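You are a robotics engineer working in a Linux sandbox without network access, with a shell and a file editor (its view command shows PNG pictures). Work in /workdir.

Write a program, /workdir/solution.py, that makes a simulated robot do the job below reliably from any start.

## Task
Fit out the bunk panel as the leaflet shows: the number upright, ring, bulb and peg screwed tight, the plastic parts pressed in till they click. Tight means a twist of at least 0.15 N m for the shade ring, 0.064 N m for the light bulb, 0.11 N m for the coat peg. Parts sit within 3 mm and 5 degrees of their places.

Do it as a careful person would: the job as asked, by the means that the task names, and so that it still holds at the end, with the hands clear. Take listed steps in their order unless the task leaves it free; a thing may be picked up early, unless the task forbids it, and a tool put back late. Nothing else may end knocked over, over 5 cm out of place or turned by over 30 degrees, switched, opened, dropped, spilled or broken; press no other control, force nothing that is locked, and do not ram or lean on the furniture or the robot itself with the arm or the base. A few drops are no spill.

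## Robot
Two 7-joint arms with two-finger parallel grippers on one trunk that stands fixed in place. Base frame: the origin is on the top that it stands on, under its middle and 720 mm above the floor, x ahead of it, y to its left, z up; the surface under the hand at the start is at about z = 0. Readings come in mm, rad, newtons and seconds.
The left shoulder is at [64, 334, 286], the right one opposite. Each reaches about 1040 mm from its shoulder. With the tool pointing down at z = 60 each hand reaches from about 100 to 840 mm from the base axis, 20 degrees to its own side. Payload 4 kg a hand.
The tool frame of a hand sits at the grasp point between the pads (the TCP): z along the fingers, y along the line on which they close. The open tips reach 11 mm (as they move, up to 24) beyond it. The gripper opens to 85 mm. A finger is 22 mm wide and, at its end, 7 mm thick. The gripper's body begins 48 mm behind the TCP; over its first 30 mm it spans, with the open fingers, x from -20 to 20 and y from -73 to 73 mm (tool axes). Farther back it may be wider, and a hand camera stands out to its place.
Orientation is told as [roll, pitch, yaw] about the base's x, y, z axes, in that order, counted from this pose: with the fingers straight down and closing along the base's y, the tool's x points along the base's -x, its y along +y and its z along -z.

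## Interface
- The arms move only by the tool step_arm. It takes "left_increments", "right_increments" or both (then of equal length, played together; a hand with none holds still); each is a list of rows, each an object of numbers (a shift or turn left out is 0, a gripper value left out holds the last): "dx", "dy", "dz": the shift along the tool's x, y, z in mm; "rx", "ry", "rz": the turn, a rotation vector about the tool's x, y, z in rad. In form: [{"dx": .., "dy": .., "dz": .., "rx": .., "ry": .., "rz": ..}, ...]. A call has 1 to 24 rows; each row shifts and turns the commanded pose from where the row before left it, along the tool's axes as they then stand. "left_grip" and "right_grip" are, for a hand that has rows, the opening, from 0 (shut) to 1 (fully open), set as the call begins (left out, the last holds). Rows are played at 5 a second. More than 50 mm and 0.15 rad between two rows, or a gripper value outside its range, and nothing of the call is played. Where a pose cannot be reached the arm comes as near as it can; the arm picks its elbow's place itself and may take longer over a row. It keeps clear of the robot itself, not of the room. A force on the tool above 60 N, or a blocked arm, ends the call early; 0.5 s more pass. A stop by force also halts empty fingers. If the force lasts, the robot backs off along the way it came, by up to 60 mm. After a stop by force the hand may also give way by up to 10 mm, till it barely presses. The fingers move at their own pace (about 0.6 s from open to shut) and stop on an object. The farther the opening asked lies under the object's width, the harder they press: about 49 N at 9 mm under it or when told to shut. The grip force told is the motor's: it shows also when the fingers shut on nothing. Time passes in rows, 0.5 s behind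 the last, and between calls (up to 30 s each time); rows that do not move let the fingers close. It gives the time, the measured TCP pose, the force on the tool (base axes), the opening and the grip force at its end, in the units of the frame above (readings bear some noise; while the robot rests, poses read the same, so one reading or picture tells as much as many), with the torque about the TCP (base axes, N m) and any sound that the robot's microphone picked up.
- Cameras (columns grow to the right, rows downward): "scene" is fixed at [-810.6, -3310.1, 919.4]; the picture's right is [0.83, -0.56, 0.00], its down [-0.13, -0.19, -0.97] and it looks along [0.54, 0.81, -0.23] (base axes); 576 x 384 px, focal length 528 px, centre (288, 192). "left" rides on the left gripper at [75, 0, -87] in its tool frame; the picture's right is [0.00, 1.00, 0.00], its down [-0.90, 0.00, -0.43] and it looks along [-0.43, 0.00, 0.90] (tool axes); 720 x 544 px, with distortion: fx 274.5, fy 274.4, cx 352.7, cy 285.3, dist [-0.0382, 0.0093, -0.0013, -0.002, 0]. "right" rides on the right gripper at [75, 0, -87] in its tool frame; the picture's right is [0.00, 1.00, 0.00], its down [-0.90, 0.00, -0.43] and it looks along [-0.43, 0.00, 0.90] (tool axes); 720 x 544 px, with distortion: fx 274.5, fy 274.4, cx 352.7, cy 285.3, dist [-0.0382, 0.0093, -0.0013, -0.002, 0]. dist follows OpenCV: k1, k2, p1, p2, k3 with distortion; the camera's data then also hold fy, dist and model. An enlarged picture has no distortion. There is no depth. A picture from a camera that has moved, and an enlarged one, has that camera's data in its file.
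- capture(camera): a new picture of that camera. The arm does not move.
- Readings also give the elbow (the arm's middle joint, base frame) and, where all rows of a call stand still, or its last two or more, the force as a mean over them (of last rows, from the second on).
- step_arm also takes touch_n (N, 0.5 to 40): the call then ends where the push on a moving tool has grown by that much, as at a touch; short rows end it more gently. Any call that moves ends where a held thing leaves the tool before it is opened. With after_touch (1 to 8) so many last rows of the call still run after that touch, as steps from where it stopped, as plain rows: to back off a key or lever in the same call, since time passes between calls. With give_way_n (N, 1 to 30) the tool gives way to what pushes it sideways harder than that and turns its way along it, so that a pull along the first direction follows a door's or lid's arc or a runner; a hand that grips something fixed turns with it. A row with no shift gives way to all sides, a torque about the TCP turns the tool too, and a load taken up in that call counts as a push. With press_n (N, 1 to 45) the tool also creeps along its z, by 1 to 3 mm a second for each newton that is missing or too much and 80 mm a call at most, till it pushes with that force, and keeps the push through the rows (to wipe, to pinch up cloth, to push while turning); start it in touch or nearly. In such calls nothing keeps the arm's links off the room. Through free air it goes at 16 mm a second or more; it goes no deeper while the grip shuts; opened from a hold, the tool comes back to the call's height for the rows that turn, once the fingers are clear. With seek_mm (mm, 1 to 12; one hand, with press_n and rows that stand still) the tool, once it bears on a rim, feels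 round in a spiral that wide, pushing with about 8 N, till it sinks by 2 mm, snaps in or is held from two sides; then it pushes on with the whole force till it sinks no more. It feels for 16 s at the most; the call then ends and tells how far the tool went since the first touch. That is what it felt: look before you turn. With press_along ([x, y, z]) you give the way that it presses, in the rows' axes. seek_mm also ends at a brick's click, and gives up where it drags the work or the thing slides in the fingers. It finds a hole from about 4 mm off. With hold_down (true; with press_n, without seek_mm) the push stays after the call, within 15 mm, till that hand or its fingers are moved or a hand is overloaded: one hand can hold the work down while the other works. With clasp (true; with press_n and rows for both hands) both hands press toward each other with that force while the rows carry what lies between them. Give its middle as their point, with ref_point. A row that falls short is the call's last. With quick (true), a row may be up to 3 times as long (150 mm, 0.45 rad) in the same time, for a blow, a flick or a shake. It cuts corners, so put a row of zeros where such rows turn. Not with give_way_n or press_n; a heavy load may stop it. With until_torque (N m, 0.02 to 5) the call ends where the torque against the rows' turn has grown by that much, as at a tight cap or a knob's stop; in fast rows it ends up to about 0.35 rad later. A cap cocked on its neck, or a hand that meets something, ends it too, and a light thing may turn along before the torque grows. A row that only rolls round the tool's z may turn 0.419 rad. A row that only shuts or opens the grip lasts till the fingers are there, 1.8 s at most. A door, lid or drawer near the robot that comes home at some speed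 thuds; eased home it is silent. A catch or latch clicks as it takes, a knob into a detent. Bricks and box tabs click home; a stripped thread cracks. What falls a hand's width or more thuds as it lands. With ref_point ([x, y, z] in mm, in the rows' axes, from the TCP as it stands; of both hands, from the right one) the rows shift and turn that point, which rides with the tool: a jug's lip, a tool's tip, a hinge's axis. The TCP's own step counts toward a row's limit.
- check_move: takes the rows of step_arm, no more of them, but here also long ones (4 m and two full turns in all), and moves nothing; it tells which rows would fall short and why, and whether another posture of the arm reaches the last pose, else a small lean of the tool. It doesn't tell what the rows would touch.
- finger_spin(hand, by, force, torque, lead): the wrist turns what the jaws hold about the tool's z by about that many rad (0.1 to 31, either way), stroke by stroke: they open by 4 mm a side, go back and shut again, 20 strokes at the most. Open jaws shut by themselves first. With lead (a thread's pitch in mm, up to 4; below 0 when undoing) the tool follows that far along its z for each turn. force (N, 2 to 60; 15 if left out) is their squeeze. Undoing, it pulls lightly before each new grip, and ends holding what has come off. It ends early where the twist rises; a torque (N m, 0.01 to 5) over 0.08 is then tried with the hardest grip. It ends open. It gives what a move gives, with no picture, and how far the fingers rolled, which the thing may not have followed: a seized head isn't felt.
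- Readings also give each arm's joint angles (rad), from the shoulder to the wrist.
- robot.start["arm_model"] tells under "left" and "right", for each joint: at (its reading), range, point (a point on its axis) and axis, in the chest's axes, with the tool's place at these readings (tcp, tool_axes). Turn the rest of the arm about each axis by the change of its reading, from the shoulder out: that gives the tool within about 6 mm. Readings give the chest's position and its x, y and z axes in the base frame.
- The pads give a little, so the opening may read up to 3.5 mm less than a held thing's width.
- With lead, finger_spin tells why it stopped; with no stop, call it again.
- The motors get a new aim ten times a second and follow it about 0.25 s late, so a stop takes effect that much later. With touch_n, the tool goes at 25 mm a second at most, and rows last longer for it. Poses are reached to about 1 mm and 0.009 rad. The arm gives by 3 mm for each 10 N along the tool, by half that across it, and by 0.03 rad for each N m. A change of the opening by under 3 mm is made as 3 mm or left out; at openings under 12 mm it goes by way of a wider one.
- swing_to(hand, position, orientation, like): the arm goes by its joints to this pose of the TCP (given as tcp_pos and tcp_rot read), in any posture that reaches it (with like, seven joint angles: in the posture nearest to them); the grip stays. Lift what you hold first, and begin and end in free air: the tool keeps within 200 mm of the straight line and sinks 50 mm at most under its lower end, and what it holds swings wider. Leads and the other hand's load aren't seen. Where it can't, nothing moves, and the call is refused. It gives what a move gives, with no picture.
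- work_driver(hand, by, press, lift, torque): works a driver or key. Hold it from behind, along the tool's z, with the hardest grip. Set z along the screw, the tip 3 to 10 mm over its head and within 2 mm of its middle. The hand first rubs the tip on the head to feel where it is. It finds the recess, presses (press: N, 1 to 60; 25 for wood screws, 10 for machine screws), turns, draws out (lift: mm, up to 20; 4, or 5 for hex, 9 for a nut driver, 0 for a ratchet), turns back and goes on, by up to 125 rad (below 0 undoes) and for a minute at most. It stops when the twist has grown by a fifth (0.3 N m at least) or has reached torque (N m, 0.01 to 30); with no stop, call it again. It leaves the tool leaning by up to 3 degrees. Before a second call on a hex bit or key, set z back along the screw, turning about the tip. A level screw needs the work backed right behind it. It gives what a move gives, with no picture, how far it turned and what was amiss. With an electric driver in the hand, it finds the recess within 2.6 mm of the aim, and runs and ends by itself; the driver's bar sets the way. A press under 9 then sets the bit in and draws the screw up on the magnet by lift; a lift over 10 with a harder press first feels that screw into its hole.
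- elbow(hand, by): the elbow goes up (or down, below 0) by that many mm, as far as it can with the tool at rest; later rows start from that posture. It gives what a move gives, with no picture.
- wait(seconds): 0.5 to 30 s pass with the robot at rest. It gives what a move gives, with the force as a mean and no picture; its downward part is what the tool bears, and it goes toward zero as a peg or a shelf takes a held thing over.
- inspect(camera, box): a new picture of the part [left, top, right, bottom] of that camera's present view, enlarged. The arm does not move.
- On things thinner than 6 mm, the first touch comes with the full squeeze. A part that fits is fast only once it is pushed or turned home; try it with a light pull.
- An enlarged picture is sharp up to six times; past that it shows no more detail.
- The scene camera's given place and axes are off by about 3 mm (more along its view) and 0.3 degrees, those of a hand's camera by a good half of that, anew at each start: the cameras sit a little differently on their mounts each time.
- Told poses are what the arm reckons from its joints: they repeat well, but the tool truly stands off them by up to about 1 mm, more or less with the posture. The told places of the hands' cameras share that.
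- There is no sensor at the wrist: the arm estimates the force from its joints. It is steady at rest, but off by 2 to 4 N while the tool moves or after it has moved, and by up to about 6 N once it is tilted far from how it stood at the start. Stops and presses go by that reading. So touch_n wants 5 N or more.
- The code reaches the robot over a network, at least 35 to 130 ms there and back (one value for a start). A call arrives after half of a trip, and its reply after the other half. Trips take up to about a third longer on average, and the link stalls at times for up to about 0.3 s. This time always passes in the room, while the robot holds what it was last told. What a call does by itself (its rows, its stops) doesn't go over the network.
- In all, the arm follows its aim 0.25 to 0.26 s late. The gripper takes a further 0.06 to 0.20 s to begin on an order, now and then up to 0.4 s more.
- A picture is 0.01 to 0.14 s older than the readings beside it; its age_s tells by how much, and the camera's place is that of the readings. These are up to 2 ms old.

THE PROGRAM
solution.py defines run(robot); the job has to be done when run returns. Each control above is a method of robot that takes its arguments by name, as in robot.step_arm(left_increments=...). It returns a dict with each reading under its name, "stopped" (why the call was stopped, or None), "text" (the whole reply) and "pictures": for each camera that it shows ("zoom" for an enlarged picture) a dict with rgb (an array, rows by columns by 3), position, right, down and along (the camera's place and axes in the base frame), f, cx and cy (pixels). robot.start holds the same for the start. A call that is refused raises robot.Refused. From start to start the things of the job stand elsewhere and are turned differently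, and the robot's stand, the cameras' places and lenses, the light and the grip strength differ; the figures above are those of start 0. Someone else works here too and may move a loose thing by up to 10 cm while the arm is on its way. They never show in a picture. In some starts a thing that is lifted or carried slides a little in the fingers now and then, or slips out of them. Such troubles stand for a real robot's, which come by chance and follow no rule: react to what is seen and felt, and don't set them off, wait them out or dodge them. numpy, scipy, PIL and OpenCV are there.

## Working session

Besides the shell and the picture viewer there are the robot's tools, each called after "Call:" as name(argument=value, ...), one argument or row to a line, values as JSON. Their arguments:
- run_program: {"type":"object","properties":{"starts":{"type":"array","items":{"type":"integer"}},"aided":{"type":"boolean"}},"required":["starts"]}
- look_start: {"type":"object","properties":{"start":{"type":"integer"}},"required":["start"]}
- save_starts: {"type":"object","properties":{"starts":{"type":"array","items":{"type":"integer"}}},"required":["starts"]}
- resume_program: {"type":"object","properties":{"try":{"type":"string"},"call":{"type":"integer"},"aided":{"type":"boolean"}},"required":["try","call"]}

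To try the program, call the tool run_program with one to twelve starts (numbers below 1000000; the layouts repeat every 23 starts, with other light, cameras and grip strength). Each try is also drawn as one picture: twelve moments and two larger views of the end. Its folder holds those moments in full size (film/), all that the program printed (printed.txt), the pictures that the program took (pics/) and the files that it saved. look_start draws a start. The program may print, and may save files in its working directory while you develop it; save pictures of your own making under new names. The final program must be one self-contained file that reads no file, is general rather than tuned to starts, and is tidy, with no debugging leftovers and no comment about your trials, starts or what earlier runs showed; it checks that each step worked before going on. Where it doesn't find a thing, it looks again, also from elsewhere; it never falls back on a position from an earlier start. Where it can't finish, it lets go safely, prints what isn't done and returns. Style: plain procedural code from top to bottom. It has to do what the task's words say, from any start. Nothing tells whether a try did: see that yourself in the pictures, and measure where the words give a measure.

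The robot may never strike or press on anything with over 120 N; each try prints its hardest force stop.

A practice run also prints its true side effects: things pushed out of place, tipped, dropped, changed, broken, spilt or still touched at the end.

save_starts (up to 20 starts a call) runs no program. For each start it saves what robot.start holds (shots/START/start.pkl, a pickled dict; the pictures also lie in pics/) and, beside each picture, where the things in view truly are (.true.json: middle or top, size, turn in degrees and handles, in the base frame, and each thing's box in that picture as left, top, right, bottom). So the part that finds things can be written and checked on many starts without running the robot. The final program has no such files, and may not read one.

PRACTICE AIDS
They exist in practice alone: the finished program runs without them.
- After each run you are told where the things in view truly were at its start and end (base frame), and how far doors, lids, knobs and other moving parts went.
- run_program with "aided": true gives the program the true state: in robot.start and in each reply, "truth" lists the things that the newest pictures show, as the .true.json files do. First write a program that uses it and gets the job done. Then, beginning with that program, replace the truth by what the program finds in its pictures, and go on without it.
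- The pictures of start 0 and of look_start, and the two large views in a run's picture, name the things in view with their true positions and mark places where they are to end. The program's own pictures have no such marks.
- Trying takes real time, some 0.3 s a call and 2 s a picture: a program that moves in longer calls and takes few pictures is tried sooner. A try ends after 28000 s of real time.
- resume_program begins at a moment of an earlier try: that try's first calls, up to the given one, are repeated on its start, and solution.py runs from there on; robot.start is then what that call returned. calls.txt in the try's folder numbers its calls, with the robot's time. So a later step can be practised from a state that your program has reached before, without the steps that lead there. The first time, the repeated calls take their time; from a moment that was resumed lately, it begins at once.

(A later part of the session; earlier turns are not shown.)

```bash
cd /workdir; cat src/g_plan.py src/h_handle.py
```

```text
# ---------------------------------------------------------------- choosing grips

def sides(count, width, point, first=0.0, skew=0.0):
    """Frames at this point whose y is a line on which the fingers can close, each with the part's width there."""
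    return [(shift(*point) @ turn(Z, first + 2 * np.pi * i / count) @ turn(X, skew), width) for i in range(count)]


def gripping(depth, tips, fitting_sides, other_sides=(), leans=(0,)):
    """How a part is held.

    The pads bear round the point of one of the sides, with their tips up to `depth` past it. To be
    fitted, the part is held from above at one of these leans, with the tips at the height `tips`.
    """
    return SimpleNamespace(depth=depth, tips=tips, sides=fitting_sides, leans=np.radians(leans),
                           all_sides=[*fitting_sides, *other_sides])


QUARTER = np.pi / 2
PLATE_LEANS = (0, -15, 15, -30, 30)
GRIPPING = {
    "holder": gripping(10, 26, sides(ROUND, 26, 36 * Z)),
    "shade": gripping(9, 4, sides(ROUND, 58.4, 12.5 * Z)),
    "ring": gripping(9, 13.5, sides(ROUND, 36.6, 13 * Z)),
    "bulb": gripping(14, 33, sides(ROUND, 45, 53.5 * Z),
                     sides(ROUND, 45, 53.5 * Z, skew=0.5) + sides(ROUND, 45, 53.5 * Z, skew=-0.5)),
    "frame": gripping(5, 9.5, sides(2, 4.4, (BAY_PITCH / 2, 0, 15), QUARTER)),
    **{name: gripping(8, 19, sides(2, 32, 15 * Z), sides(2, 24, 15 * Z, QUARTER) + sides(2, 30, 15 * Z, skew=QUARTER)
                      + sides(2, 30, 15 * Z, skew=-QUARTER)) for name in MODULES},
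    "cover": gripping(4, 3, sides(2, 58, 7 * Z)),
    "peg": gripping(9, 23, sides(ROUND, 30, 32 * Z)),
    "tile": gripping(7, 14.5, sides(4, 36, 17.5 * Z)),
    **{name: gripping(10, 46, sides(2, 9, (0, 2, 55), QUARTER), sides(2, 64, (0, 2, 9)), PLATE_LEANS) for name in BRACKETS},
    "ledge": gripping(10, 48, sides(2, 9, 57 * Z), leans=PLATE_LEANS),
}


def seating(at, z, turns):
    """Where a part sits on the panel, in all its ways round."""
    return [shift(*at, z) @ turn(Z, 2 * np.pi * i / turns) for i in range(turns)]


SEATS = {
    "holder": seating(LAMP_AT, 10, 4),
    "shade": seating(LAMP_AT, 32, ROUND),
    "ring": seating(LAMP_AT, 34, ROUND),
    "bulb": seating(LAMP_AT, 38, ROUND),
    "frame": seating(FRAME_AT, 10, 2),
    **{name: seating((FRAME_AT[0] + i * BAY_PITCH, FRAME_AT[1]), 14, 2) for i, name in enumerate(MODULES, -1)},
    "cover": seating(FRAME_AT, 27, 2),
    "peg": seating(STUD_AT, 24, ROUND),
    "tile": seating(TILE_AT, 12, 1),
    **{name: seating((side * SLOT_X, SLOT_Y), 9, 1) for side, name in zip((-1, 1), BRACKETS)},
    "ledge": seating((0, SLOT_Y + 18), 24, 1),
}
STEEPEST = np.radians(61)
APPROACH = 65.0


def tilt(pose):
    return np.arccos(np.clip(pose[2, 2], -1, 1))


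def lean_of(tool):
    return np.pi - tilt(tool)


def base_pose(job, base):
    return np.eye(4) if base is None else job.places[base]


def seats_for(job, name):
    """The poses on the panel that are right for a part."""
    return SEATS[name][:1 if name == "frame" and name in job.read else None]


def grip_pose(side, lean, depth, width):
    """The tool's pose in the part's frame."""
    return side @ turn(Y, lean) @ DOWN @ shift(z=depth - tip_reach(width))


def awkwardness(job, hand, tool, gaps, name):
    """How tight a squeeze it is to bring the tool here along its z; infinite where it can't be done."""
    spheres, back = hand_spheres(*(round(gap) for gap in gaps)), tool @ shift(z=-APPROACH)
    in_bays = name == "frame" and gaps[0] < 10
    room = room_at(job, hand, tool, spheres, [name, "panel"] if in_bays else [name])
    if room < 1.5 or room_at(job, hand, back, spheres, [name]) < 8:
        return np.inf
    joints, before = posture(job, hand, tool), posture(job, hand, back)
    if np.abs(joints - before).max() > 1.2 or room_at(job, hand, between(tool, back, 0.4), spheres, [name]) < 2:
        return np.inf
    if room_at(job, hand, shift(z=30) @ tool, spheres, [name]) < 2:
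        return np.inf
    strain = np.maximum(0, np.maximum(JOINT_LOW + 0.35 - joints, joints - JOINT_HIGH + 0.35)).sum()
    return 8 / (room + 1) + 2 * strain + 0.15 * abs(joints[6])


def taking(job, name, pose, hand, grip, width):
    """One way to take a part, with its cost."""
    tool = pose @ grip
    cost, opening = min((awkwardness(job, hand, tool, (width, width + spare), name) + 9 / spare - 0.5, width + spare)
                        for spare in (16, 9))
    here, there = tool_pose(job, hand), tool @ shift(z=-APPROACH)
    cost += min(1.5, distance(here, there) / 100 + 2 * angle_between(here, there)) + job.setbacks * job.random.random()
    return SimpleNamespace(hand=hand, grip=grip, width=width, opening=opening, cost=cost,
                           joints=posture(job, hand, tool))


def bound_for(job, plan, base, seat, cost):
    """A way to take a part and bring it to this pose on a base.

    The less the joints turn on the way, the better. A wrist that has to bend through straight is worst.
    """
    there = posture(job, plan.hand, base_pose(job, base) @ seat @ plan.grip, plan.joints)
    if there is None:
        cost = np.inf
    else:
        cost += 0.15 * np.linalg.norm(there - plan.joints) ** 1.5 + 4 * (there[5] * plan.joints[5] < 0.1)
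    return SimpleNamespace(**{**vars(plan), "base": base, "seat": seat, "cost": cost})


def plan_fitting(job, name, pose):
    """The best way to take an upright part from this pose straight to its seat, or None."""
    how, plans, seatings = GRIPPING[name], [], {}
    for hand, (side, width), lean in product(HANDS, how.sides, how.leans) if tilt(pose) < 0.2 else ():
        grip = grip_pose(side, lean, side[2, 3] - how.tips, width)
        plan = taking(job, name, pose, hand, grip, width)
        for seat in seats_for(job, name) if plan.cost < np.inf else ():
            tool = job.places["panel"] @ seat @ grip
            key = hand, lean, *np.rint(tool[:2, 0] * 20)
            if key not in seatings:
                seatings[key] = awkwardness(job, hand, tool, (width, width + 9), name)
            if seatings[key] < np.inf:
                plans.append(bound_for(job, plan, "panel", seat, plan.cost + seatings[key] + 7 * abs(lean)))
    return min((plan for plan in plans if plan.cost < np.inf), key=lambda plan: plan.cost, default=None)


def reaches(job, hand, spot):
    """Whether this hand can come straight down on a spot."""
    return all(any(posture(job, hand, shift(*spot, z) @ turn(Z, yaw) @ DOWN) is not None for yaw in (0, np.pi))
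               for z in (20, 80))


def staging_places(job, name, pose, rest):
    """Where a part could be set down in this rest: the name of a base and a pose on it, the nearest first."""
    yaws = [turn(Z, yaw) for yaw in np.radians(np.arange(0, 360, 30))]
    if name == "bulb" and tilt(rest) < 0.1:
        return [("stand", yaw @ rest) for yaw in yaws if "stand" in job.places]
    goal, reach = (job.places["panel"] @ SEATS[name][0])[:2, 3], SHAPES[name].radius + 25
    spots = [spot for spot in job.spots if clearance(job, np.array([[*spot, 15]]), np.array([reach]), [name]) > 0]
    fitters = [hand for hand in HANDS if reaches(job, hand, goal)]
    spots.sort(key=lambda spot: np.linalg.norm(spot - pose[:2, 3]) + 0.7 * np.linalg.norm(spot - goal)
               + 1000 * (tilt(pose) < 0.2 and not any(reaches(job, hand, spot) for hand in fitters)))
    return [(None, shift(*spot) @ yaw @ rest) for spot in spots[:40] for yaw in yaws]


def takings(job, name, pose):
    """All the ways in which a part at this pose can be taken."""
    how, plans = GRIPPING[name], []
    slope = max(0.13, min(abs((pose @ side)[2, 1]) for side, _ in how.all_sides) + 0.05)
    for rank, (side, width) in enumerate(how.all_sides):
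        for hand, lean in product(HANDS, np.radians(np.arange(-180, 180, 15))):
            tool = pose @ grip_pose(side, lean, 0, width)
            if abs(tool[2, 1]) > slope or lean_of(tool) > STEEPEST or posture(job, hand, tool) is None:
                continue
            for share in (1, 0.7, 0.4, 0) if rank < len(how.sides) or name not in BRACKETS else (-0.65,):
                plan = taking(job, name, pose, hand, grip_pose(side, lean, how.depth * share, width), width)
                plan.cost += 1.5 * (1 - share) + lean_of(tool) ** 2 + (rank >= len(how.sides))
                plans.append(plan)
    return [plan for plan in plans if plan.cost < np.inf]


def stagings(job, name, pose, plans, rest):
    """Ways to take a part by one of these plans and set it down in this rest, roughly the best first."""
    turns = SHAPES[name].symmetry if tilt(rest) > 0.1 else 1
    twins = [turn(Z, 2 * np.pi * i / turns) for i in range(turns)]
    options = [(plan.cost + lean_of(rest @ twin @ plan.grip) ** 2 + 3 * abs((rest @ twin @ plan.grip)[2, 1]), plan, twin)
               for plan in plans for twin in twins if lean_of(rest @ twin @ plan.grip) < STEEPEST]
    places = staging_places(job, name, pose, rest)
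    ways = [(cost + k / 60, i, k) for i, (cost, _, _) in enumerate(options) for k in range(len(places))]
    for cost, i, k in sorted(ways)[:20000]:
        (_, plan, twin), (base, seat) = options[i], places[k]
        tool = base_pose(job, base) @ seat @ twin @ plan.grip
        cost += awkwardness(job, plan.hand, tool, (plan.width, plan.width + 18), name)
        if cost < np.inf:
            yield bound_for(job, plan, base, seat @ twin, cost)


def plan_staging(job, name, pose):
    """A way to stand a part where it can be taken for fitting, or else to lay it where it can be stood up."""
    plans = takings(job, name, pose)
    for rest in sorted((rest for rest in SHAPES[name].rests if tilt(rest) < tilt(pose) + 0.3), key=tilt):
        ways, tried = stagings(job, name, pose, plans, rest), set()
        for _ in range(3):
            for plan in sorted(islice(ways, 300), key=lambda plan: plan.cost):
                goal = base_pose(job, plan.base) @ plan.seat
                key = tuple(np.rint(np.r_[goal[:2, 3] / 10, goal[:2, 2] * 5, goal[:2, 0] * 5 * (SHAPES[name].symmetry < 4)]))
                if key not in tried and len(tried) < 25 and leads_on(job, name, pose, goal):
                    return plan
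                tried.add(key)
    return None


def leads_on(job, name, pose, goal):
    """Whether a part at `goal` is a step nearer to being fitted than at `pose`."""
    if tilt(goal) < 0.1:
        return plan_fitting(job, name, goal) is not None
    if tilt(goal) < tilt(pose) - 0.3:
        return True
    upright = min(SHAPES[name].rests, key=tilt)
    plans = [plan for plan in takings(job, name, goal) if plan.cost < 5]
    return next(stagings(job, name, goal, plans, upright), None) is not None


# ---------------------------------------------------------------- finding a part again

def level_at(job, point):
    """The height of the top on which a loose part at this point lies."""
    for base, half, top in (("panel", (150, 100), PANEL_TOP), ("block", (122, 72), 18.0)):
        if base in job.places and np.all(np.abs(apply(inverse(job.places[base]), point)[:2]) < half):
            return top
    return 0.0


def settled(job, name, pose):
    """The pose let down on the top under the part, if it seems to rest on that."""
    model = SHAPES[name]
    gap = apply(pose, model.corners)[:, 2].min() - level_at(job, apply(pose, model.middle))
    return shift(z=-gap) @ pose if abs(gap) < 2.5 else pose


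def in_seat(job, name):
    """Whether a part stands sunk in its seat, some way at least."""
    pose, seat = job.places[name], job.places["panel"] @ SEATS[name][0]
    return (tilt(pose) < 0.2 and np.linalg.norm((pose - seat)[:2, 3]) < 5
            and pose[2, 3] < seat[2, 3] + sunk(job, name, seat) - 4)


def note_place(job, name, pose):
    """Note where a thing is. The fitted parts go with the panel."""
    for rider in job.fitted if name == "panel" else ():
        job.places[rider] = pose @ inverse(job.places[name]) @ job.places[rider]
    job.places[name] = pose


def seen_again(job, name, picture):
    """Measure a thing near its known place. Tells whether it is still there."""
    model, old, others = SHAPES[name], job.places[name], scenery(job, name)
    middle, guesses = apply(old, model.middle), [old]
    if name not in IN_BLOCK or tilt(old) > 0.2:
        guesses.append(search(model, [picture], others, [middle[:2]], level_at(job, middle))[0])
    pose, agreement = max((measure(model, settled(job, name, guess), [picture], STEADY, others, reach=5.0)
                           for guess in guesses if guess is not None), key=lambda entry: entry[1])
    there = agreement > 0.55 and np.linalg.norm(apply(pose, model.middle) - middle) < 30
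    if there:
        job.places[name] = nearest_twin(name, pose, old)
    return there


def best_match(job, name, pictures):
    """Where views from several sides show a thing, lying anyhow or standing in its seat. Gives a pose and a score."""
    model, others = SHAPES[name], scenery(job, name, *(job.fitted if name == "panel" else ()))
    found = [search(model, pictures, others)]
    if name in SEATS:
        seat = job.places["panel"] @ SEATS[name][0]
        guesses = [shift(z=z) @ seat for z in np.arange(0, sunk(job, name, seat), 5)]
        guesses += [job.places[name]] if name in job.places else []
        pose, score = search_in_space(model, pictures, others, guesses)
        found.append((pose, 0.85 * score))
    return leading(found, 1)[0]


def found_near(job, name, pose):
    """Look for a thing round this pose, from three sides. Tells whether it was found."""
    point = apply(pose, SHAPES[name].middle) * [1, 1, 0] + 30 * Z
    directions = [Z] + [sight_line(heading, 1.05) for heading in np.arange(8) * np.pi / 4]
    found, score = best_match(job, name, [look_at(job, name, point, directions, 270, 170) for _ in range(3)])
    if score > SURE:
        note_place(job, name, nearest_twin(name, found, pose))
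    return score > SURE


def find_again(job, name):
    """Look for a thing round its last known place, and failing that all over the table."""
    if name != "frame":
        job.read.discard(name)
    if name in job.places and found_near(job, name, job.places[name]):
        return
    for x in (300, 230, 370):
        pose, score = best_match(job, name, survey(job, x))
        if score > FOUND / 2 and found_near(job, name, pose):
            return
    raise Trouble(f"the {name} was not found")


def look_from_aside(job, name):
    """Learn from a low view which end of a module is its face, or how the holder's plug is turned."""
    pose = job.places[name]
    headings = np.arctan2(pose[1, 2], pose[0, 2]) + np.array([0, 0.4, -0.4] if name in MODULES else [0, 0.8, 1.6, 2.4])
    directions = [sight_line(heading + back, elevation) for elevation in (0.75, 0.87, 1.0)
                  for heading in headings for back in (0, np.pi)]
    picture = look_at(job, name, apply(pose, (15 if name in MODULES else 8) * Z), directions, 200, 50)
    if not seen_again(job, name, picture):
        return find_again(job, name)
    turned = (turned_by_face if name in MODULES else turned_by_plug)(job.places[name], picture)
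    if turned is not None:
        job.places[name] = turned
        job.read.add(name)


# ---------------------------------------------------------------- taking a part

def approach(job, name):
    """Bring a hand before a part, ready to take it. Gives the plan."""
    for _ in range(7):
        for needed in (name, "stand") if name == "bulb" else (name,):
            if needed not in job.places:
                find_again(job, needed)
        if name == "holder" and in_seat(job, name):
            job.places[name][:3, :3] = job.places["panel"][:3, :3]
            job.read.add(name)
        pose = job.places[name]
        unread = abs(pose[2, 2]) < 0.7 if name in MODULES else name == "holder" and tilt(pose) < 0.2
        if unread and name not in job.read:
            look_from_aside(job, name)
            continue
        plan = plan_fitting(job, name, pose) or plan_staging(job, name, pose)
        if plan is None:
            raise Trouble(f"no way to take the {name}")
        travel(job, plan.hand, pose @ plan.grip @ shift(z=-APPROACH))
        picture = take_picture(job, plan.hand, apply(pose, SHAPES[name].corners), 20)
        if not seen_again(job, name, picture):
            find_again(job, name)
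            continue
        found = job.places[name]
        if name == "tile" and tilt(found) < 0.2:
            found = turned_by_number(found, picture)
        if name in MODULES and abs(found[2, 2]) > 0.7:
            found = turned_by_face(found, picture)
        if name == "holder" and max(tilt(pose), tilt(found)) < 0.2:
            found[:3, :3] = pose[:3, :3]
        if found is None:
            raise Trouble(f"the marks on the {name} could not be read")
        job.places[name] = found
        if distance(pose, found) < 8 and angle_between(pose, found) < 0.2:
            return plan
    raise Trouble(f"the {name} could not be lined up")


def back_off(job, hand):
    go(job, hand, tool_pose(job, hand) @ shift(z=-APPROACH), pace=15)


def holding(job):
    return job.held is not None and abs(finger_gap(job, job.held.hand) - job.held.width) < 2.5


def held_pose(job):
    return tool_pose(job, job.held.hand) @ inverse(job.held.grip)


def sunk(job, name, pose):
    """How far a part at this pose has to rise to come clear of other things."""
    outline = np.vstack([SHAPES[name].edges[:, 0], SHAPES[name].corners])
    points = apply(pose, np.vstack([outline, outline * Z]))
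    return next((z for z in range(99) if clearance(job, points + (z + 1) * Z, np.zeros(len(points)), [name]) > 0.9), 0)


def lift(job, height):
    """Draw the held part straight up till it is this far clear."""
    hand = job.held.hand
    go(job, hand, shift(z=sunk(job, job.held.name, held_pose(job)) + height) @ tool_pose(job, hand), pace=8)


def take(job, name, plan):
    """Close the fingers on a part and lift it."""
    hand, pose = plan.hand, job.places[name]
    tool = pose @ plan.grip
    move(job, hand, tool @ shift(z=5 - APPROACH), opening=plan.opening)
    stopped = move(job, hand, tool, pace=5, touch_n=9)["stopped"]
    if not stopped:
        set_fingers(job, hand, plan.width - (6 if name == "bulb" else 12))
    if stopped or abs(finger_gap(job, hand) - plan.width) > 3.5:
        set_fingers(job, hand, plan.opening)
        go(job, hand, tool @ shift(z=-APPROACH), pace=15)
        raise Trouble(f"the fingers missed the {name}")
    job.held = SimpleNamespace(name=name, hand=hand, width=finger_gap(job, hand), origin=job.places.pop(name),
                               grip=inverse(pose) @ tool_pose(job, hand))
    job.at_work = name
    lift(job, 20)


# ---------------------------------------------------------------- placing a part

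IN_FINGERS = np.array([3, 0.5, 2.5, 0.02, 0.1, 0.02])


def still_held(job):
    if not holding(job):
        raise Trouble(f"the {job.held.name} slipped out")


def measure_held(job, picture):
    """Measure how the held part sits in the fingers."""
    held, tool = job.held, tool_pose(job, job.held.hand)
    pose, agreement = max((measure(SHAPES[held.name], held_pose(job), [picture], IN_FINGERS * share, scenery(job),
                                   axes=tool, reach=7.0 * share) for share in (0.4, 1.0)), key=lambda entry: entry[1])
    if agreement < 0.3:
        raise Trouble(f"the {held.name} was not seen in the fingers")
    held.grip = inverse(pose) @ tool


def assembly(job):
    """A model of the panel with the parts that are fitted."""
    parts = [(SHAPES[name], inverse(job.places["panel"]) @ job.places[name]) for name in ("panel", *job.fitted)]
    edges = [model.edges @ pose[:3, :3].T + np.outer([1, 0, 0, 0], pose[:3, 3]) for model, pose in parts]
    return SimpleNamespace(edges=np.vstack(edges), middle=SHAPES["panel"].middle,
                           solids=[solid(apply(pose, body.points)) for model, pose in parts for body in model.solids])


def measure_base(job, base, picture, slack):
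    """Measure the panel or the stand, which may be about `slack` mm off its known place."""
    model, riders = (assembly(job), job.fitted) if base == "panel" else (SHAPES[base], [])
    others = scenery(job, base, *riders) + ([(SHAPES[job.held.name], held_pose(job))] if job.held else [])
    level = shift(*job.places[base][:2, 3]) @ turn(Z, heading_of(job.places[base]))
    spread = np.array([slack, slack, 0.8, 0.002, 0.002, slack / 200])
    pose, agreement = measure(model, level, [picture], spread, others, reach=1 + 2 * slack)
    if agreement < 0.45:
        job.doubted.add(base)
        raise Trouble(f"the {base} was not seen")
    note_place(job, base, pose)


def line_up(job, base, seats, height):
    """Hold the part this high over one of its seats, as a picture shows both. Gives that seat's pose."""
    held = job.held

    def tool_for(seat):
        return shift(z=height) @ base_pose(job, base) @ seat @ held.grip

    seat = seats[0]
    for _ in range(4):
        travel(job, held.hand, tool_for(seat))
        still_held(job)
        corners = SHAPES[held.name].corners
        picture = take_picture(job, held.hand, np.vstack([apply(held_pose(job), corners),
                                                          apply(base_pose(job, base) @ seat, corners)]), 35)
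        measure_held(job, picture)
        if base is not None:
            measure_base(job, base, take_picture(job, held.hand) if base == "panel" else picture, 4.0)
            measure_base(job, base, picture, 0.7)
        here = tool_pose(job, held.hand)
        seat = min(seats, key=lambda seat: angle_between(here, tool_for(seat))
                   + 10 * (posture(job, held.hand, tool_for(seat)) is None))
        if distance(here, tool_for(seat)) < 4 and angle_between(here, tool_for(seat)) < 0.08:
            return base_pose(job, base) @ seat
    raise Trouble(f"the {held.name} could not be lined up")


def hover(job, goal, height):
    """Hold the part this high over its goal, as exactly as the arm can."""
    tool = shift(z=height) @ goal @ job.held.grip
    for slack in (0.2, 1.2):
        if distance(tool_pose(job, job.held.hand), tool) > slack:
            move(job, job.held.hand, tool, pace=4)


def height_over(job, goal):
    return held_pose(job)[2, 3] - goal[2, 3]


def lower(job, length):
    """Lower the held part by this much, or till it bears."""
    hand = job.held.hand
    move(job, hand, shift(z=-length) @ tool_pose(job, hand), pace=2.5, touch_n=7)


def press(job, hand, force, rows=6, **options):
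    """Push straight down with this force."""
    along = tool_pose(job, hand)[:3, :3].T @ -Z
    play(job, hand, [{}] * rows, press_n=force, press_along=along.tolist(), **(options or {"give_way_n": 3}))


def bring_down(job, base, seats, height):
    """Bring the held part down to this height over one of its seats, or till it bears there. Gives that seat's pose.

    Where it meets the rim of a hole, a light push or a search by feel lets it in.
    """
    held = job.held
    rim = max(sunk(job, held.name, base_pose(job, base) @ seats[0]), 4)
    for askew in (0, 0, 4, -4, 8, -8) if held.name == "holder" and base else (0, 0, 0):
        goal = line_up(job, base, seats, rim + 8)
        hover(job, goal @ turn(Z, np.radians(askew)), rim + 2)
        lower(job, height_over(job, goal) - height)
        still_held(job)
        if rim > 6 and height_over(job, goal) > rim - 2.5:
            press(job, held.hand, 12)
            if height_over(job, goal) > rim - 2.5:
                press(job, held.hand, 10, seek_mm=4)
            press(job, held.hand, 3, 4)
        if height_over(job, goal) < max(rim - 2.5, 4):
            return goal
        go(job, held.hand, shift(z=rim + 8) @ goal @ held.grip, pace=5)
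    raise Trouble(f"the {held.name} met something")


def let_go(job, spare):
    """Open the fingers, note where the part is left, and back off."""
    held = job.held
    job.places[held.name], job.held = held_pose(job), None
    set_fingers(job, held.hand, held.width + spare)
    back_off(job, held.hand)


def set_down(job, base, seat):
    """Stand or lay the held part at this pose on the stand or, with no base, on the table."""
    name, goal = job.held.name, bring_down(job, base, [seat], -1)
    if height_over(job, goal) > 4:
        lower(job, height_over(job, goal) + 1)
    let_go(job, 18)
    job.places[name] = goal
```

```bash
cd /workdir; cat src/i_fit.py; cat dev/log.py; cat dev/lg.py
```

```text
# ---------------------------------------------------------------- fitting

THREADS = {"ring": (2.0, 0.25), "bulb": (2.8, 0.1), "peg": (1.0, 0.17)}  # pitch, and the twist to end with
CLICKING = ("holder", "frame", *MODULES, "cover", "tile")
CATCH_HEIGHT = 4.0


def press_home(job, hand, most):
    """Press harder and harder, up to this force or till there is a click, and ease off again."""
    force = 0
    while force < most and job.at_work not in job.fast:
        force += 15
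        press(job, hand, force)
    if force == 45 and job.at_work not in job.fast:
        move(job, hand, shift(z=-3) @ tool_pose(job, hand), pace=1)
    for easier in (30, 18, 9, 3):
        if easier < force:
            press(job, hand, easier, 4)


def press_on_top(job, hand, name):
    """Press a part with the finger tips, unless it has clicked already."""
    for _ in range(2):
        if name in job.fast:
            return
        pose, gap, job.at_work = job.places[name], 40 if name == "cover" else 0, name
        point = apply(pose, [BAY_PITCH / 2 * (name == "frame"), 0, SHAPES[name].corners[:, 2].max()])
        tools = [shift(*point) @ turn(Z, heading_of(pose) + yaw) @ DOWN @ shift(z=-tip_reach(gap))
                 for yaw in np.arange(0, 2 * np.pi, np.pi if name in ("frame", "cover") else np.pi / 6)]
        tool = min(tools, key=lambda tool: angle_between(tool, tool_pose(job, hand))
                   + min(awkwardness(job, hand, shift(z=3) @ tool, (gap,), name), 99))
        set_fingers(job, hand, gap)
        travel(job, hand, shift(z=14) @ tool)
        move(job, hand, shift(z=-12) @ tool, pace=3, touch_n=7)
        press_home(job, hand, 45)
        go(job, hand, shift(z=APPROACH) @ tool, pace=15)
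    if name not in job.fast:
        raise Trouble(f"the {name} did not click")


def screw(job):
    """Let the held part stand on its thread, take it squarely and turn it till it is tight.

    If it binds early or doesn't get tight, it is undone again.
    """
    name, hand, width = job.held.name, job.held.hand, job.held.width
    lead, torque = THREADS[name]
    pose, job.held = held_pose(job), None
    job.places[name] = pose
    set_fingers(job, hand, width + 9)
    side = shift(*pose[:3, 3]) @ turn(Z, heading_of(tool_pose(job, hand) @ DOWN))
    go(job, hand, grip_pose(side, 0, -GRIPPING[name].tips, width), pace=4)
    rolled, tight = 0.0, False
    for _ in range(4):
        if not tight:
            reply = call(job, "finger_spin", hand=hand, by=20.0, force=20.0, torque=torque, lead=lead)
            rolled, tight = rolled + abs(reply["fingers rolled"]), "twist" in str(reply["stopped"])
    if tight and rolled > 3 * np.pi:
        job.fast.add(name)
    else:
        call(job, "finger_spin", hand=hand, by=-min(rolled + 6, 31), force=40.0, lead=-lead)
    set_fingers(job, hand, width + 12)
    back_off(job, hand)
    if name not in job.fast:
        raise Trouble(f"the {name} did not screw on")


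def meets_catch(job, goal):
    """Whether the held module, brought down to where a catch would stop it, bears on one."""
    if height_over(job, goal) < CATCH_HEIGHT + 1:
        return False
    press(job, job.held.hand, 10)
    press(job, job.held.hand, 3, 4)
    return height_over(job, goal) > 2


def reject_frame(job):
    """Put the held module back, and note that the frame has to be taken out and turned round."""
    job.places["frame"] = job.places["frame"] @ turn(Z, np.pi)
    job.read.add("frame")
    job.fast.discard("frame")
    job.fitted.remove("frame")
    lift(job, 12)
    set_down(job, None, job.held.origin)


def check_seated(job, name, hand):
    """Make sure from a picture that a part sits in its place, and note it as fitted."""
    picture = take_picture(job, hand, apply(job.places[name], SHAPES[name].corners), 45)
    measure_base(job, "panel", take_picture(job, hand), 4.0)
    measure_base(job, "panel", picture, 0.7)
    goal = min((job.places["panel"] @ seat for seat in seats_for(job, name)),
               key=lambda seat: angle_between(seat, job.places[name]))
    pose, agreement = measure(SHAPES[name], shift(z=2) @ goal, [picture], np.array([1, 1, 3, 0.03, 0.03, 0.03]),
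                              scenery(job, name))
    if name not in job.fast and (agreement < 0.5 or distance(pose, goal) > 4 or tilt(pose) > 0.09):
        raise Trouble(f"the {name} does not sit in its place")
    note_fitted(job, name, goal)


def note_fitted(job, name, pose):
    job.places[name] = job.places["panel"] @ SEATS[name][0] if name == "frame" else pose
    job.fitted.append(name)


def seat_part(job, seat):
    """Put the held part in its seat and make it fast.

    The frame looks the same both ways round, but a module meets a catch only in its own bay. So the frame is
    left loose till the first module has shown that it lies the right way round.
    """
    name, hand = job.held.name, job.held.hand
    height = {"frame": 0, MODULES[0]: CATCH_HEIGHT}.get(name, -4)
    goal = bring_down(job, "panel", [seat, *seats_for(job, name)], height)
    if name in THREADS:
        screw(job)
    elif name == "frame":
        let_go(job, 9)
    elif name == MODULES[0]:
        if not meets_catch(job, goal):
            return reject_frame(job)
        let_go(job, 9)
        press_on_top(job, hand, "frame")
        press_on_top(job, hand, name)
    elif name in CLICKING:
        press_home(job, hand, 30)
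        let_go(job, 9)
        press_on_top(job, hand, name)
    else:
        press_home(job, hand, 15)
        if height_over(job, goal) > 3:
            press_home(job, hand, 30)
        let_go(job, 9)
    check_seated(job, name, hand)


def free_hand(job):
    """Put back what is held, or note where it was lost, and leave the hand clear."""
    held = job.held
    if holding(job) and held.name not in job.fast:
        try:
            lift(job, 12)
            return set_down(job, None, held.origin)
        except Trouble as trouble:
            print(f"The {held.name} is let down where it is: {trouble}.")
    if job.held is not None:
        if holding(job):
            lower(job, held_pose(job)[2, 3] + 50)
        let_go(job, 12)


def recover(job, name):
    """After a trouble, empty the hand and see where things are."""
    if job.held is not None:
        job.doubted.add(job.held.name)
        free_hand(job)
    for thing in [thing for thing in SHAPES if thing in job.doubted | {name} and thing not in job.fast]:
        job.doubted.discard(thing)
        find_again(job, thing)


def fit(job, name):
    """Take a part and bring it a step nearer to being fitted."""
    if name in job.fast:
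        return note_fitted(job, name, job.places["panel"] @ SEATS[name][0])
    plan = approach(job, name)
    take(job, name, plan)
    if plan.base == "panel":
        seat_part(job, plan.seat)
    else:
        set_down(job, plan.base, plan.seat)


def fit_all(job):
    """Fit the parts in the leaflet's order. Stops at one that won't go on."""
    goes, troubled = dict.fromkeys(SEATS, 0), False
    while len(job.fitted) < len(SEATS):
        name = next(name for name in SEATS if name not in job.fitted)
        goes[name] += 1
        if goes[name] > 14:
            return
        try:
            if troubled:
                recover(job, name)
            troubled, job.setbacks = False, min(max(0, goes[name] - 3), 4)
            fit(job, name)
        except (Trouble, job.robot.Refused) as trouble:
            print(f"Trying again: {trouble}.")
            troubled = True


def finish(job):
    """Let go, take the hands clear and tell what is left to do."""
    try:
        if job.held is not None:
            free_hand(job)
        for hand in HANDS:
            travel(job, hand, PARKED[hand])
    except (Trouble, job.robot.Refused) as trouble:
        print(f"The arms are not parked: {trouble}.")
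    left = [name for name in SEATS if name not in job.fitted or name == "frame" and name not in job.fast]
    print("Not fitted: " + ", ".join(left) + "." if left else "All parts are fitted.")


def begin(robot):
    job = SimpleNamespace(
        robot=robot, readings=dict(robot.start), arms=robot.start["arm_model"],
        chest=np.array(robot.start["chest position"]), random=np.random.default_rng(0),
        camera_error={hand: np.eye(4) for hand in HANDS},
        lenses={hand: lens_of(robot.start["pictures"][hand]) for hand in HANDS},
        eyes=[],  # where the pictures were taken from
        places={},  # the pose of each thing that isn't in a hand
        spots=[],  # bare spots on the table
        read=set(),  # parts whose hidden way round is known
        doubted=set(),  # things that may not be at their places
        fitted=[],  # parts that sit in their seats
        fast=set(),  # parts that have clicked or are screwed tight
        held=None, at_work=None, setbacks=0)
    job.parked = {hand: arm_spheres(job, hand, pose, hand_spheres(85)[-7:], posture(job, hand, pose))
                  for hand, pose in PARKED.items()}
    job.mount = {hand: inverse(tool_pose(job, hand)) @ camera_pose(robot.start["pictures"][hand]) for hand in HANDS}
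    return job


def run(robot):
    job = begin(robot)
    try:
        first_look(job)
        fit_all(job)
    except (Trouble, robot.Refused) as trouble:
        print(f"Stopped: {trouble}.")
    finish(job)


# ================= development only
import warnings; warnings.simplefilter("ignore")
import time as _time, traceback as _tb, pickle as _pickle, os as _os
_LOG=open('log.txt','w'); _N=[0]; _K=[0]; _T=[0.0]
def note(*a):
    print('[%d %.0f]'%(_N[0],_T[0]),*a,file=_LOG,flush=True)
def _fmt(T):
    if T is None: return 'None'
    e=Rotation.from_matrix(T[:3,:3]).as_euler('xyz',degrees=True); return '(%.1f %.1f %.1f | %.1f %.1f %.1f)'%(*T[:3,3],*e)
_call=call
def call(job,control,**k):
    _N[0]+=1
    hand=k.get('hand') or ('left' if 'left_increments' in k else 'right')
    opts={a:(round(b,3) if isinstance(b,float) else b) for a,b in k.items() if not a.endswith('increments') and a not in('hand','position','orientation','like','press_along')}
    try: r=_call(job,control,**k)
    except Exception as e:
        note('  REFUSED',control,opts,e); raise
    _T[0]=r['time']
    extra={a:b for a,b in r.items() if not a.startswith(('left','right','chest','head')) and a not in('text','time','pictures','stopped','truth') and b}
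    rel=''
    if job.held is not None and 'panel' in job.places: rel=' part'+_fmt(inverse(job.places['panel'])@held_pose(job))
    quiet=control=='swing_to' or not opts
    note('    .' if quiet and not r['stopped'] and not extra else '   ',control,hand[0],len(k.get(hand+'_increments',[])),opts,'->',r[hand+'_tcp_pos'],'F',r[hand+'_wrist_force'],'M',r[hand+'_torque'],'gap',r[hand+'_finger_gap'],r[hand+'_grip_force'],rel,(r['stopped'] or '')[:100].replace('the force on the tool changed by as much as was asked','touch').split(';')[0],{a:b for a,b in extra.items() if not a.startswith('stopped')} or '')
    if control=='finger_spin' or 'seek_mm' in k or 'sound' in r['text'] or 'click' in r['text']:
        note('      TEXT',' | '.join(l for l in r['text'].split('\n') if not l.startswith(('left_','right_','chest','time'))))
    return r
_take_picture=take_picture
def take_picture(job,hand,*a,**k):
    _N[0]+=1; p=_take_picture(job,hand,*a,**k); p.n=_N[0]; note('    . picture',hand[0],'f %.0f'%p.f); return p
def _overlay(tag,pic,items,others=()):
    im=np.ascontiguousarray(pic.rgb[:,:,::-1].astype(np.uint8))
    for m,T in items:
        P,n,w=visible_edges(m,T,pic,[o for o in others if o[0] is not m or distance(o[1],T)>1])
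        for p,ww in zip(project(pic,apply(T,P)),w):
            cv2.circle(im,tuple((p*8).round().astype(int).tolist()),5,(255,0,255) if ww==1 else (0,255,255),-1,cv2.LINE_AA,3)
    cv2.imwrite('o%03d_%s.jpg'%(pic.n,tag.replace(' ','_')),im,[1,88])
_measure=measure; _LAST=[0]
def measure(*a,**k):
    r=_measure(*a,**k); _LAST[0]=max(_LAST[0],r[1]); return r
def _traced(name,after=None,before=None):
    f=globals()[name]
    def g(job,*a,**k):
        t=_time.process_time(); _LAST[0]=0
        b=before(job,*a) if before else None
        try: r=f(job,*a,**k)
        except Trouble as e:
            note(name,'TROUBLE',e); raise
        if after: note(name,after(job,r,b,*a),'cpu %.1f'%(_time.process_time()-t))
        return r
    globals()[name]=g
def _plan(job,r,b,name,pose):
    if r is None: return name+' None'
    g=base_pose(job,r.base)@r.seat
    return '%s %s cost %.1f open %.0f lean %.0f/%.0f base %s from %s to %s'%(name,r.hand,r.cost,r.opening,np.degrees(lean_of(pose@r.grip)),np.degrees(lean_of(g@r.grip)),r.base,_fmt(pose),_fmt(g))
for _f in ('take','line_up','set_down','seat_part','recover','travel'): _traced(_f,None)
_traced('look_from_aside',lambda job,r,b,name:'%s %s %s'%(name,name in job.read,_fmt(job.places[name])))
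_pf=plan_fitting
_traced('plan_staging',_plan)
def _seen(job,r,b,name,pic):
    _overlay('seen_'+name,pic,[(SHAPES[name],job.places[name])],scenery(job,name))
    return '%s %s agree %.2f %s -> %s'%(name,r,_LAST[0],_fmt(b),_fmt(job.places[name]))
_traced('seen_again',_seen,lambda job,name,pic:job.places[name])
def _held(job,r,b,pic):
    _overlay('held_'+job.held.name,pic,[(SHAPES[job.held.name],held_pose(job))],scenery(job))
    return '%s agree %.2f change in tool %s'%(job.held.name,_LAST[0],_fmt(shift(*(inverse(job.held.grip)-inverse(b))[:3,3])@turn(Z,0)@_rot(inverse(job.held.grip)@b)))
def _rot(T):
    T=T.copy(); T[:3,3]=0; return T
_traced('measure_held',_held,lambda job,pic:job.held.grip)
def _base(job,r,b,base,pic,slack):
    h=[(SHAPES[job.held.name],held_pose(job))] if job.held else []
    _overlay('base_'+(job.held.name if h else ''),pic,h+[(assembly(job) if base=='panel' else SHAPES[base],job.places[base])],h+scenery(job,base,*(job.fitted if base=='panel' else [])))
    return '%s agree %.2f change %s'%(base,_LAST[0],_fmt(inverse(b)@job.places[base]))
_traced('measure_base',_base,lambda job,base,pic,slack:job.places[base])
_traced('approach',lambda job,r,b,name:_plan(job,r,b,name,job.places[name]))
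_traced('find_again',lambda job,r,b,name:name+_fmt(job.places[name]))
_traced('first_look',lambda job,r,b:'\n'+'\n'.join('   %s %s'%(k,_fmt(v)) for k,v in job.places.items())+'\n'+str({h:_fmt(e) for h,e in job.camera_error.items()})+' missing %s'%[k for k in SHAPES if k not in job.places])
def _save(job,tag):
    d={k:v for k,v in vars(job).items() if k not in('robot','readings')}
    _pickle.dump(d,open('job_%03d_%s.pkl'%(_N[0],tag.replace(' ','_')),'wb'))
_fit=fit
def fit(job,name):
    note('=====',name); _save(job,name); return _fit(job,name)
_run=run
def run(robot):
    try: _run(robot)
    except Exception: note(_tb.format_exc()); print(_tb.format_exc().strip().split('\n')[-1])
def _lw(job,r,b,hand,goal,spheres,margin):
    if r is None: return 'None'
    return '%d poses z %s'%(len(r),' '.join('%.0f'%p[2,3] for p in r[::max(1,len(r)//8)]))
_traced('low_way',_lw)
_POSE=[None]
_measure2=measure
def measure(*a,**k):
    r=_measure2(*a,**k); _POSE[0]=(r,a); return r
_check_seated=check_seated
def check_seated(job,name,hand):
    try: return _check_seated(job,name,hand)
    finally:
        (pose,ag),a=_POSE[0]
        if a[0] is SHAPES[name]:
            note('seated',name,'%.2f'%ag,_fmt(inverse(shift(z=-2)@a[1])@pose)); _overlay('seated_'+name,a[2][0],[(SHAPES[name],pose)],scenery(job,name))
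_print=print
def print(*a,**k):
    if 'file' not in k: note('PRINT',*a)
    _print(*a,**k)

_search,_sis,_RES=search,search_in_space,{}
def search(*a,**k):
    r=_search(*a,**k); _RES['table']=r; return r
def search_in_space(*a,**k):
    r=_sis(*a,**k); _RES['space']=r; return r
def _bm(job,r,b,name,pics):
    _save(job,'match_'+name)
    if r[0] is not None:
        for p in pics[-3:]: _overlay('match_'+name,p,[(SHAPES[name],r[0])],scenery(job,name))
    return '%s %s '%(name,[p.n for p in pics])+' '.join('%s %.2f %s'%(k,v[1],_fmt(v[0])) for k,v in _RES.items())
_traced('best_match',_bm,lambda job,name,pics:_RES.clear())
import sys,re,signal
signal.signal(signal.SIGPIPE,signal.SIG_DFL)
v='-v' in sys.argv; vv='-vv' in sys.argv; a=[x for x in sys.argv[1:] if not x.startswith('-')]
on=len(a)<2
for l in open('/workdir/runs/%s/log.txt'%a[0]):
    l=l.rstrip(); m=re.match(r'\[(\d+) (\d+)\] (.*)',l)
    n=int(m.group(1)) if m else None
    def hit(x): return (n is not None and n>=int(x)) if x.isdigit() else '===== '+x in l
    if len(a)>1 and not on and hit(a[1]): on=True
    elif len(a)>2 and on and hit(a[2]): break
    if not on: continue
    if not m:
        if re.match(r'\S*(Error|Trouble|Refused)',l) or 'missing [' in l and 'missing []' not in l: print(l[-200:])
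        elif l.startswith('  File') and v: print(l[20:])
        continue
    t=re.sub(r"'head pan, tilt': \[[^\]]*\],? ?",'',m.group(3)); t=re.sub(r"'stops so far': \d+,? ?",'',t).replace('{}','').replace("'",'').replace('step_arm ','').replace(', give_way_n: 3','')
    t=re.sub(r'stopped in row (\d+) \(\w+ hand\):',r'@\1',t); t=re.sub(r' cpu [0-4]\.\d','',t); t=re.sub(r'-0\.0\b','0',t); t=re.sub(r'(?<=\d)\.0\b','',t)
    t=t.replace('the twist at the wrist rose to the torque asked for','TIGHT').replace('change in tool ','').replace('measure_','').replace('agree ','a')
    call='->' in t and ' F [' in t
    if 'TEXT' in t or ' picture ' in t: continue
    if call:
        key='@' in t or 'heard' in t or 'finger_spin' in t
        if not (vv or key or (v and ('press_n' in t or 'touch_n' in t))): continue
        if not vv: t=re.sub(r' M \[[^\]]*\]','',t)
        if 'part(' in t and not vv: t=re.sub(r'-> \[[^\]]*\]','',t)
    elif 'seen_again' in t and not (v or vv): t=re.sub(r'\([^)]*\) -> ','',t)
    print(m.group(1),m.group(2)+'s' if '=====' in t else '',re.sub(' +',' ',t).replace(', ',',')[:240])
```

```bash
cd /workdir; ls runs/023_start65 | grep -v '^o[0-9]' | grep -v pkl; sed -n 1,90p runs/023_start65/log.txt | cut -c1-200 | grep -v '    \.' | head -60; cat runs/023_start65/printed.txt | uniq -c | head -40
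```

```text
calls.txt
film
film.png
log.txt
pics
printed.txt
solution.py
[39 95] first_look 
   leaflet (604.6 107.9 1.2 | -0.1 0.1 -86.8)
   panel (297.8 104.4 0.0 | 0.0 0.0 -89.2)
   block (272.9 413.4 -0.3 | -0.0 0.2 -91.1)
   ledge (324.6 412.2 3.5 | 0.5 0.2 -91.2)
   left bracket (232.4 488.9 3.9 | -0.1 0.1 -90.5)
   right bracket (230.4 408.6 3.7 | -0.0 0.1 -90.4)
   cover (293.0 -210.9 -0.2 | -0.1 -0.0 -1.0)
   frame (66.2 -169.3 -1.6 | 0.1 -0.1 -132.1)
   shade (310.3 -351.9 -2.9 | 0.0 -0.0 4.8)
   tile (286.2 -119.4 -0.1 | 0.1 0.0 51.7)
   holder (400.8 -196.7 -1.0 | 0.0 0.0 91.2)
   orange module (565.6 -309.3 12.0 | -38.2 90.0 121.7)
   blue module (109.4 79.8 12.1 | 162.1 89.9 155.7)
   black module (471.7 -225.7 -3.7 | -0.0 -0.0 -140.0)
   stand (381.0 -115.0 0.6 | -0.0 -0.1 14.3)
   bulb (447.4 -63.4 5.6 | 0.0 71.0 -101.3)
   ring (432.7 375.5 -2.0 | 0.0 0.0 11.4)
   peg (213.5 605.9 10.6 | -0.0 82.0 -169.6)
{'left': '(3.0 -1.1 1.2 | -0.0 -0.4 0.2)', 'right': '(-1.2 2.1 4.1 | 0.1 0.0 -0.1)'} missing [] cpu 37.7
[39 95] ===== holder
[42 130] seen_again holder True agree 0.87 (400.8 -196.7 -1.0 | 0.0 0.0 91.2) -> (401.0 -198.3 0.5 | 0.0 0.0 90.5) cpu 0.5
[42 130] look_from_aside holder True (401.0 -198.3 0.5 | 0.0 0.0 90.5) cpu 0.9
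[45 138] seen_again holder True agree 0.93 (401.0 -198.3 0.5 | 0.0 0.0 90.5) -> (400.5 -197.8 0.3 | -0.1 -0.1 103.7) cpu 0.4
[45 138] approach holder right cost 2.9 open 42 lean 0/0 base panel from (400.5 -197.8 0.3 | 0.0 0.0 90.5) to (342.4 203.1 10.0 | 0.0 0.0 -179.2) cpu 1.7
[46 140]     step_arm r 1 {'right_grip': 0.494} -> [400.0, -197.5, 110.5] F [0.5, -0.1, -0.8] M [-0.1, 0.05, -0.02] gap 42.4 0.2   
[47 143]     step_arm r 12 {'touch_n': 9} -> [399.9, -197.5, 50.1] F [0.4, 0.3, -0.1] M [-0.08, 0.03, 0.07] gap 42.4 0.0   
[48 145]     step_arm r 3 {'right_grip': 0.165} -> [400.0, -197.5, 50.4] F [0.5, 0.3, 0.3] M [-0.1, 0.02, 0.09] gap 25.1 51.6   
[49 146] low_way 18 poses z 71 87 94 94 88 88 72 90 90 cpu 0.4
[53 154] measure_held holder agree 0.80 change in tool (-0.5 0.9 0.4 | 0.2 0.4 0.2) cpu 0.1
[54 154] measure_base panel agree 0.92 change (2.1 0.4 0.4 | -0.0 0.0 -0.1) cpu 0.1
[54 154] measure_base panel agree 0.97 change (0.2 0.1 -0.6 | 0.0 -0.0 0.0) cpu 0.0
[56 158]     step_arm r 8 {'touch_n': 7} -> [342.4, 202.8, 61.8] F [0.5, 1.0, 0.0] M [0.36, 0.18, -0.11] gap 25.1 51.2  part(-99.7 46.2 11.5 | -0.5 -0.0 -90.1) stopped in row 8 (right hand): touch 
[57 160]     step_arm r 6 {'press_n': 15, 'give_way_n': 3} -> [342.4, 202.9, 61.6] F [-1.0, -1.6, 13.4] M [0.19, 0.27, -0.08] gap 25.1 51.5  part(-99.8 46.3 11.3 | -0.6 0.0 -90.1)  
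[58 161]     step_arm r 6 {'press_n': 30, 'give_way_n': 3} -> [342.2, 203.1, 61.4] F [-0.6, -2.6, 28.0] M [0.21, 0.23, -0.09] gap 25.1 51.5  part(-100.4 46.4 11.1 | -1.0 0.4 -90.3)  
[59 163]     step_arm r 4 {'press_n': 18, 'give_way_n': 3} -> [342.2, 202.8, 61.5] F [1.5, 0.1, 17.6] M [0.34, 0.14, -0.06] gap 25.1 51.8  part(-100.1 46.4 11.2 | -1.0 0.4 -90.3)  
[60 164]     step_arm r 4 {'press_n': 9, 'give_way_n': 3} -> [342.2, 202.8, 61.5] F [2.0, 3.1, 8.0] M [0.49, 0.07, -0.11] gap 25.1 51.2  part(-100.1 46.3 11.2 | -0.9 0.2 -90.2)  
[61 166]     step_arm r 4 {'press_n': 3, 'give_way_n': 3} -> [342.1, 203.0, 61.6] F [1.8, 1.3, 3.4] M [0.4, 0.08, -0.08] gap 25.1 51.9  part(-99.9 46.1 11.3 | -0.5 0.1 -90.4)  
      1 Trying again: the fingers missed the shade.
      1 Trying again: the bulb did not screw on.
      1 Trying again: the fingers missed the frame.
      2 Trying again: the orange module met something.
      1 Trying again: the right arm did not get through (stopped in row 24 (right hand): the held thing left the tool; the commanded pose is now the measured one).
      9 Trying again: the blue module met something.
      1 The blue module is let down where it is: the left arm did not get through (stopped in row 22 (left hand): the held thing left the tool; the commanded pose is now the measured one).
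      2 Trying again: the blue module met something.
     14 Trying again: the left bracket was not found.
      1 Not fitted: left bracket, right bracket, ledge.
```

```bash
cd /workdir; for s in 58 59 60 61 62 63 64 65 66 67 68 69; do echo -n "$s "; grep -m1 "missing" runs/023_start$s/log.txt | cut -c1-200; done; for d in runs/021_*; do echo -n "$d "; grep -m1 "missing" $d/log.txt | cut -c1-200; done
```

```text
58 {'left': '(-1.5 -1.1 -1.2 | 0.1 -0.1 0.1)', 'right': '(-2.1 0.6 2.1 | 0.0 -0.1 -0.0)'} missing [] cpu 41.8
59 {'left': '(-0.5 0.5 -4.1 | -0.2 -0.1 0.1)', 'right': '(-0.8 -2.0 2.2 | 0.1 -0.1 0.0)'} missing [] cpu 28.6
60 {'left': '(1.7 -0.9 2.5 | -0.1 0.0 -0.0)', 'right': '(0.6 0.3 1.9 | -0.0 0.2 -0.2)'} missing [] cpu 46.7
61 {'left': '(1.5 1.5 0.8 | -0.0 0.1 0.1)', 'right': '(-0.7 0.7 2.5 | 0.1 0.0 0.0)'} missing [] cpu 35.9
62 {'left': '(-0.9 -1.3 -4.6 | 0.0 0.2 -0.2)', 'right': '(-1.7 -1.2 1.8 | 0.0 -0.2 0.0)'} missing [] cpu 31.4
63 {'left': '(0.2 1.9 1.2 | 0.1 0.1 0.0)', 'right': '(-2.0 -0.7 -0.3 | -0.2 -0.0 -0.1)'} missing [] cpu 41.2
64 {'left': '(0.6 -0.1 -1.2 | 0.1 -0.0 -0.0)', 'right': '(-0.0 -1.0 0.3 | -0.2 -0.1 0.1)'} missing [] cpu 34.6
65 {'left': '(3.0 -1.1 1.2 | -0.0 -0.4 0.2)', 'right': '(-1.2 2.1 4.1 | 0.1 0.0 -0.1)'} missing [] cpu 37.7
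66 {'left': '(0.0 0.1 3.7 | 0.1 0.0 0.1)', 'right': '(1.1 2.1 -1.2 | -0.1 0.0 0.2)'} missing [] cpu 31.2
67 {'left': '(-0.8 0.8 -4.2 | 0.0 -0.0 -0.1)', 'right': '(0.5 -1.6 1.7 | -0.1 0.1 -0.0)'} missing [] cpu 30.3
68 {'left': '(-0.5 -0.7 3.0 | 0.2 0.2 -0.1)', 'right': '(-0.7 0.5 2.2 | -0.2 0.0 -0.0)'} missing [] cpu 38.4
69 {'left': '(1.2 0.3 -0.6 | 0.0 0.1 -0.0)', 'right': '(-1.2 -0.9 -0.1 | -0.1 -0.1 -0.0)'} missing [] cpu 26.0
runs/021_start46 {'left': '(0.6 -0.6 0.3 | 0.0 -0.0 -0.1)', 'right': '(-1.5 -2.5 1.4 | -0.1 -0.1 -0.0)'} missing [] cpu 21.4
runs/021_start47 {'left': '(0.3 0.2 3.8 | 0.1 -0.1 0.2)', 'right': '(-1.3 0.1 -1.4 | -0.2 -0.1 -0.1)'} missing [] cpu 25.3
runs/021_start48 {'left': '(-1.1 -1.8 2.8 | -0.0 -0.1 -0.1)', 'right': '(1.1 0.3 0.9 | 0.0 0.1 -0.1)'} missing [] cpu 24.8
runs/021_start49 {'left': '(-0.1 3.2 1.4 | -0.1 0.0 0.2)', 'right': '(0.2 1.4 -4.4 | 0.1 0.0 -0.1)'} missing [] cpu 24.5
runs/021_start50 {'left': '(-2.3 -0.5 -0.4 | 0.3 -0.1 -0.2)', 'right': '(0.5 -1.6 -0.3 | -0.2 -0.0 0.2)'} missing [] cpu 31.6
runs/021_start51 {'left': '(-0.5 -0.4 0.3 | 0.2 -0.0 -0.0)', 'right': '(-0.6 0.0 0.5 | -0.2 -0.0 -0.1)'} missing [] cpu 23.5
runs/021_start52 {'left': '(0.8 -0.9 4.4 | 0.1 -0.0 0.2)', 'right': '(0.3 -1.6 2.0 | -0.0 -0.0 0.0)'} missing [] cpu 28.1
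runs/021_start53 {'left': '(0.7 0.7 -3.6 | -0.2 0.0 0.2)', 'right': '(0.8 1.0 0.6 | -0.1 -0.0 0.1)'} missing [] cpu 26.8
runs/021_start54 {'left': '(-1.2 -0.2 -2.0 | 0.0 0.0 -0.1)', 'right': '(-1.6 -0.7 1.6 | -0.1 -0.1 -0.1)'} missing [] cpu 26.7
runs/021_start55 {'left': '(-0.6 -0.3 -1.4 | -0.1 -0.1 0.1)', 'right': '(-0.3 1.5 -2.9 | -0.2 0.1 -0.2)'} missing [] cpu 31.0
runs/021_start56 {'left': '(0.8 -1.1 0.0 | 0.0 0.1 0.1)', 'right': '(0.0 -0.5 0.5 | 0.1 0.1 -0.0)'} missing [] cpu 27.2
runs/021_start57 {'left': '(-0.9 0.8 -3.7 | -0.1 -0.1 0.0)', 'right': '(-0.3 -0.0 -1.6 | -0.1 -0.1 0.0)'} missing [] cpu 29.4
```

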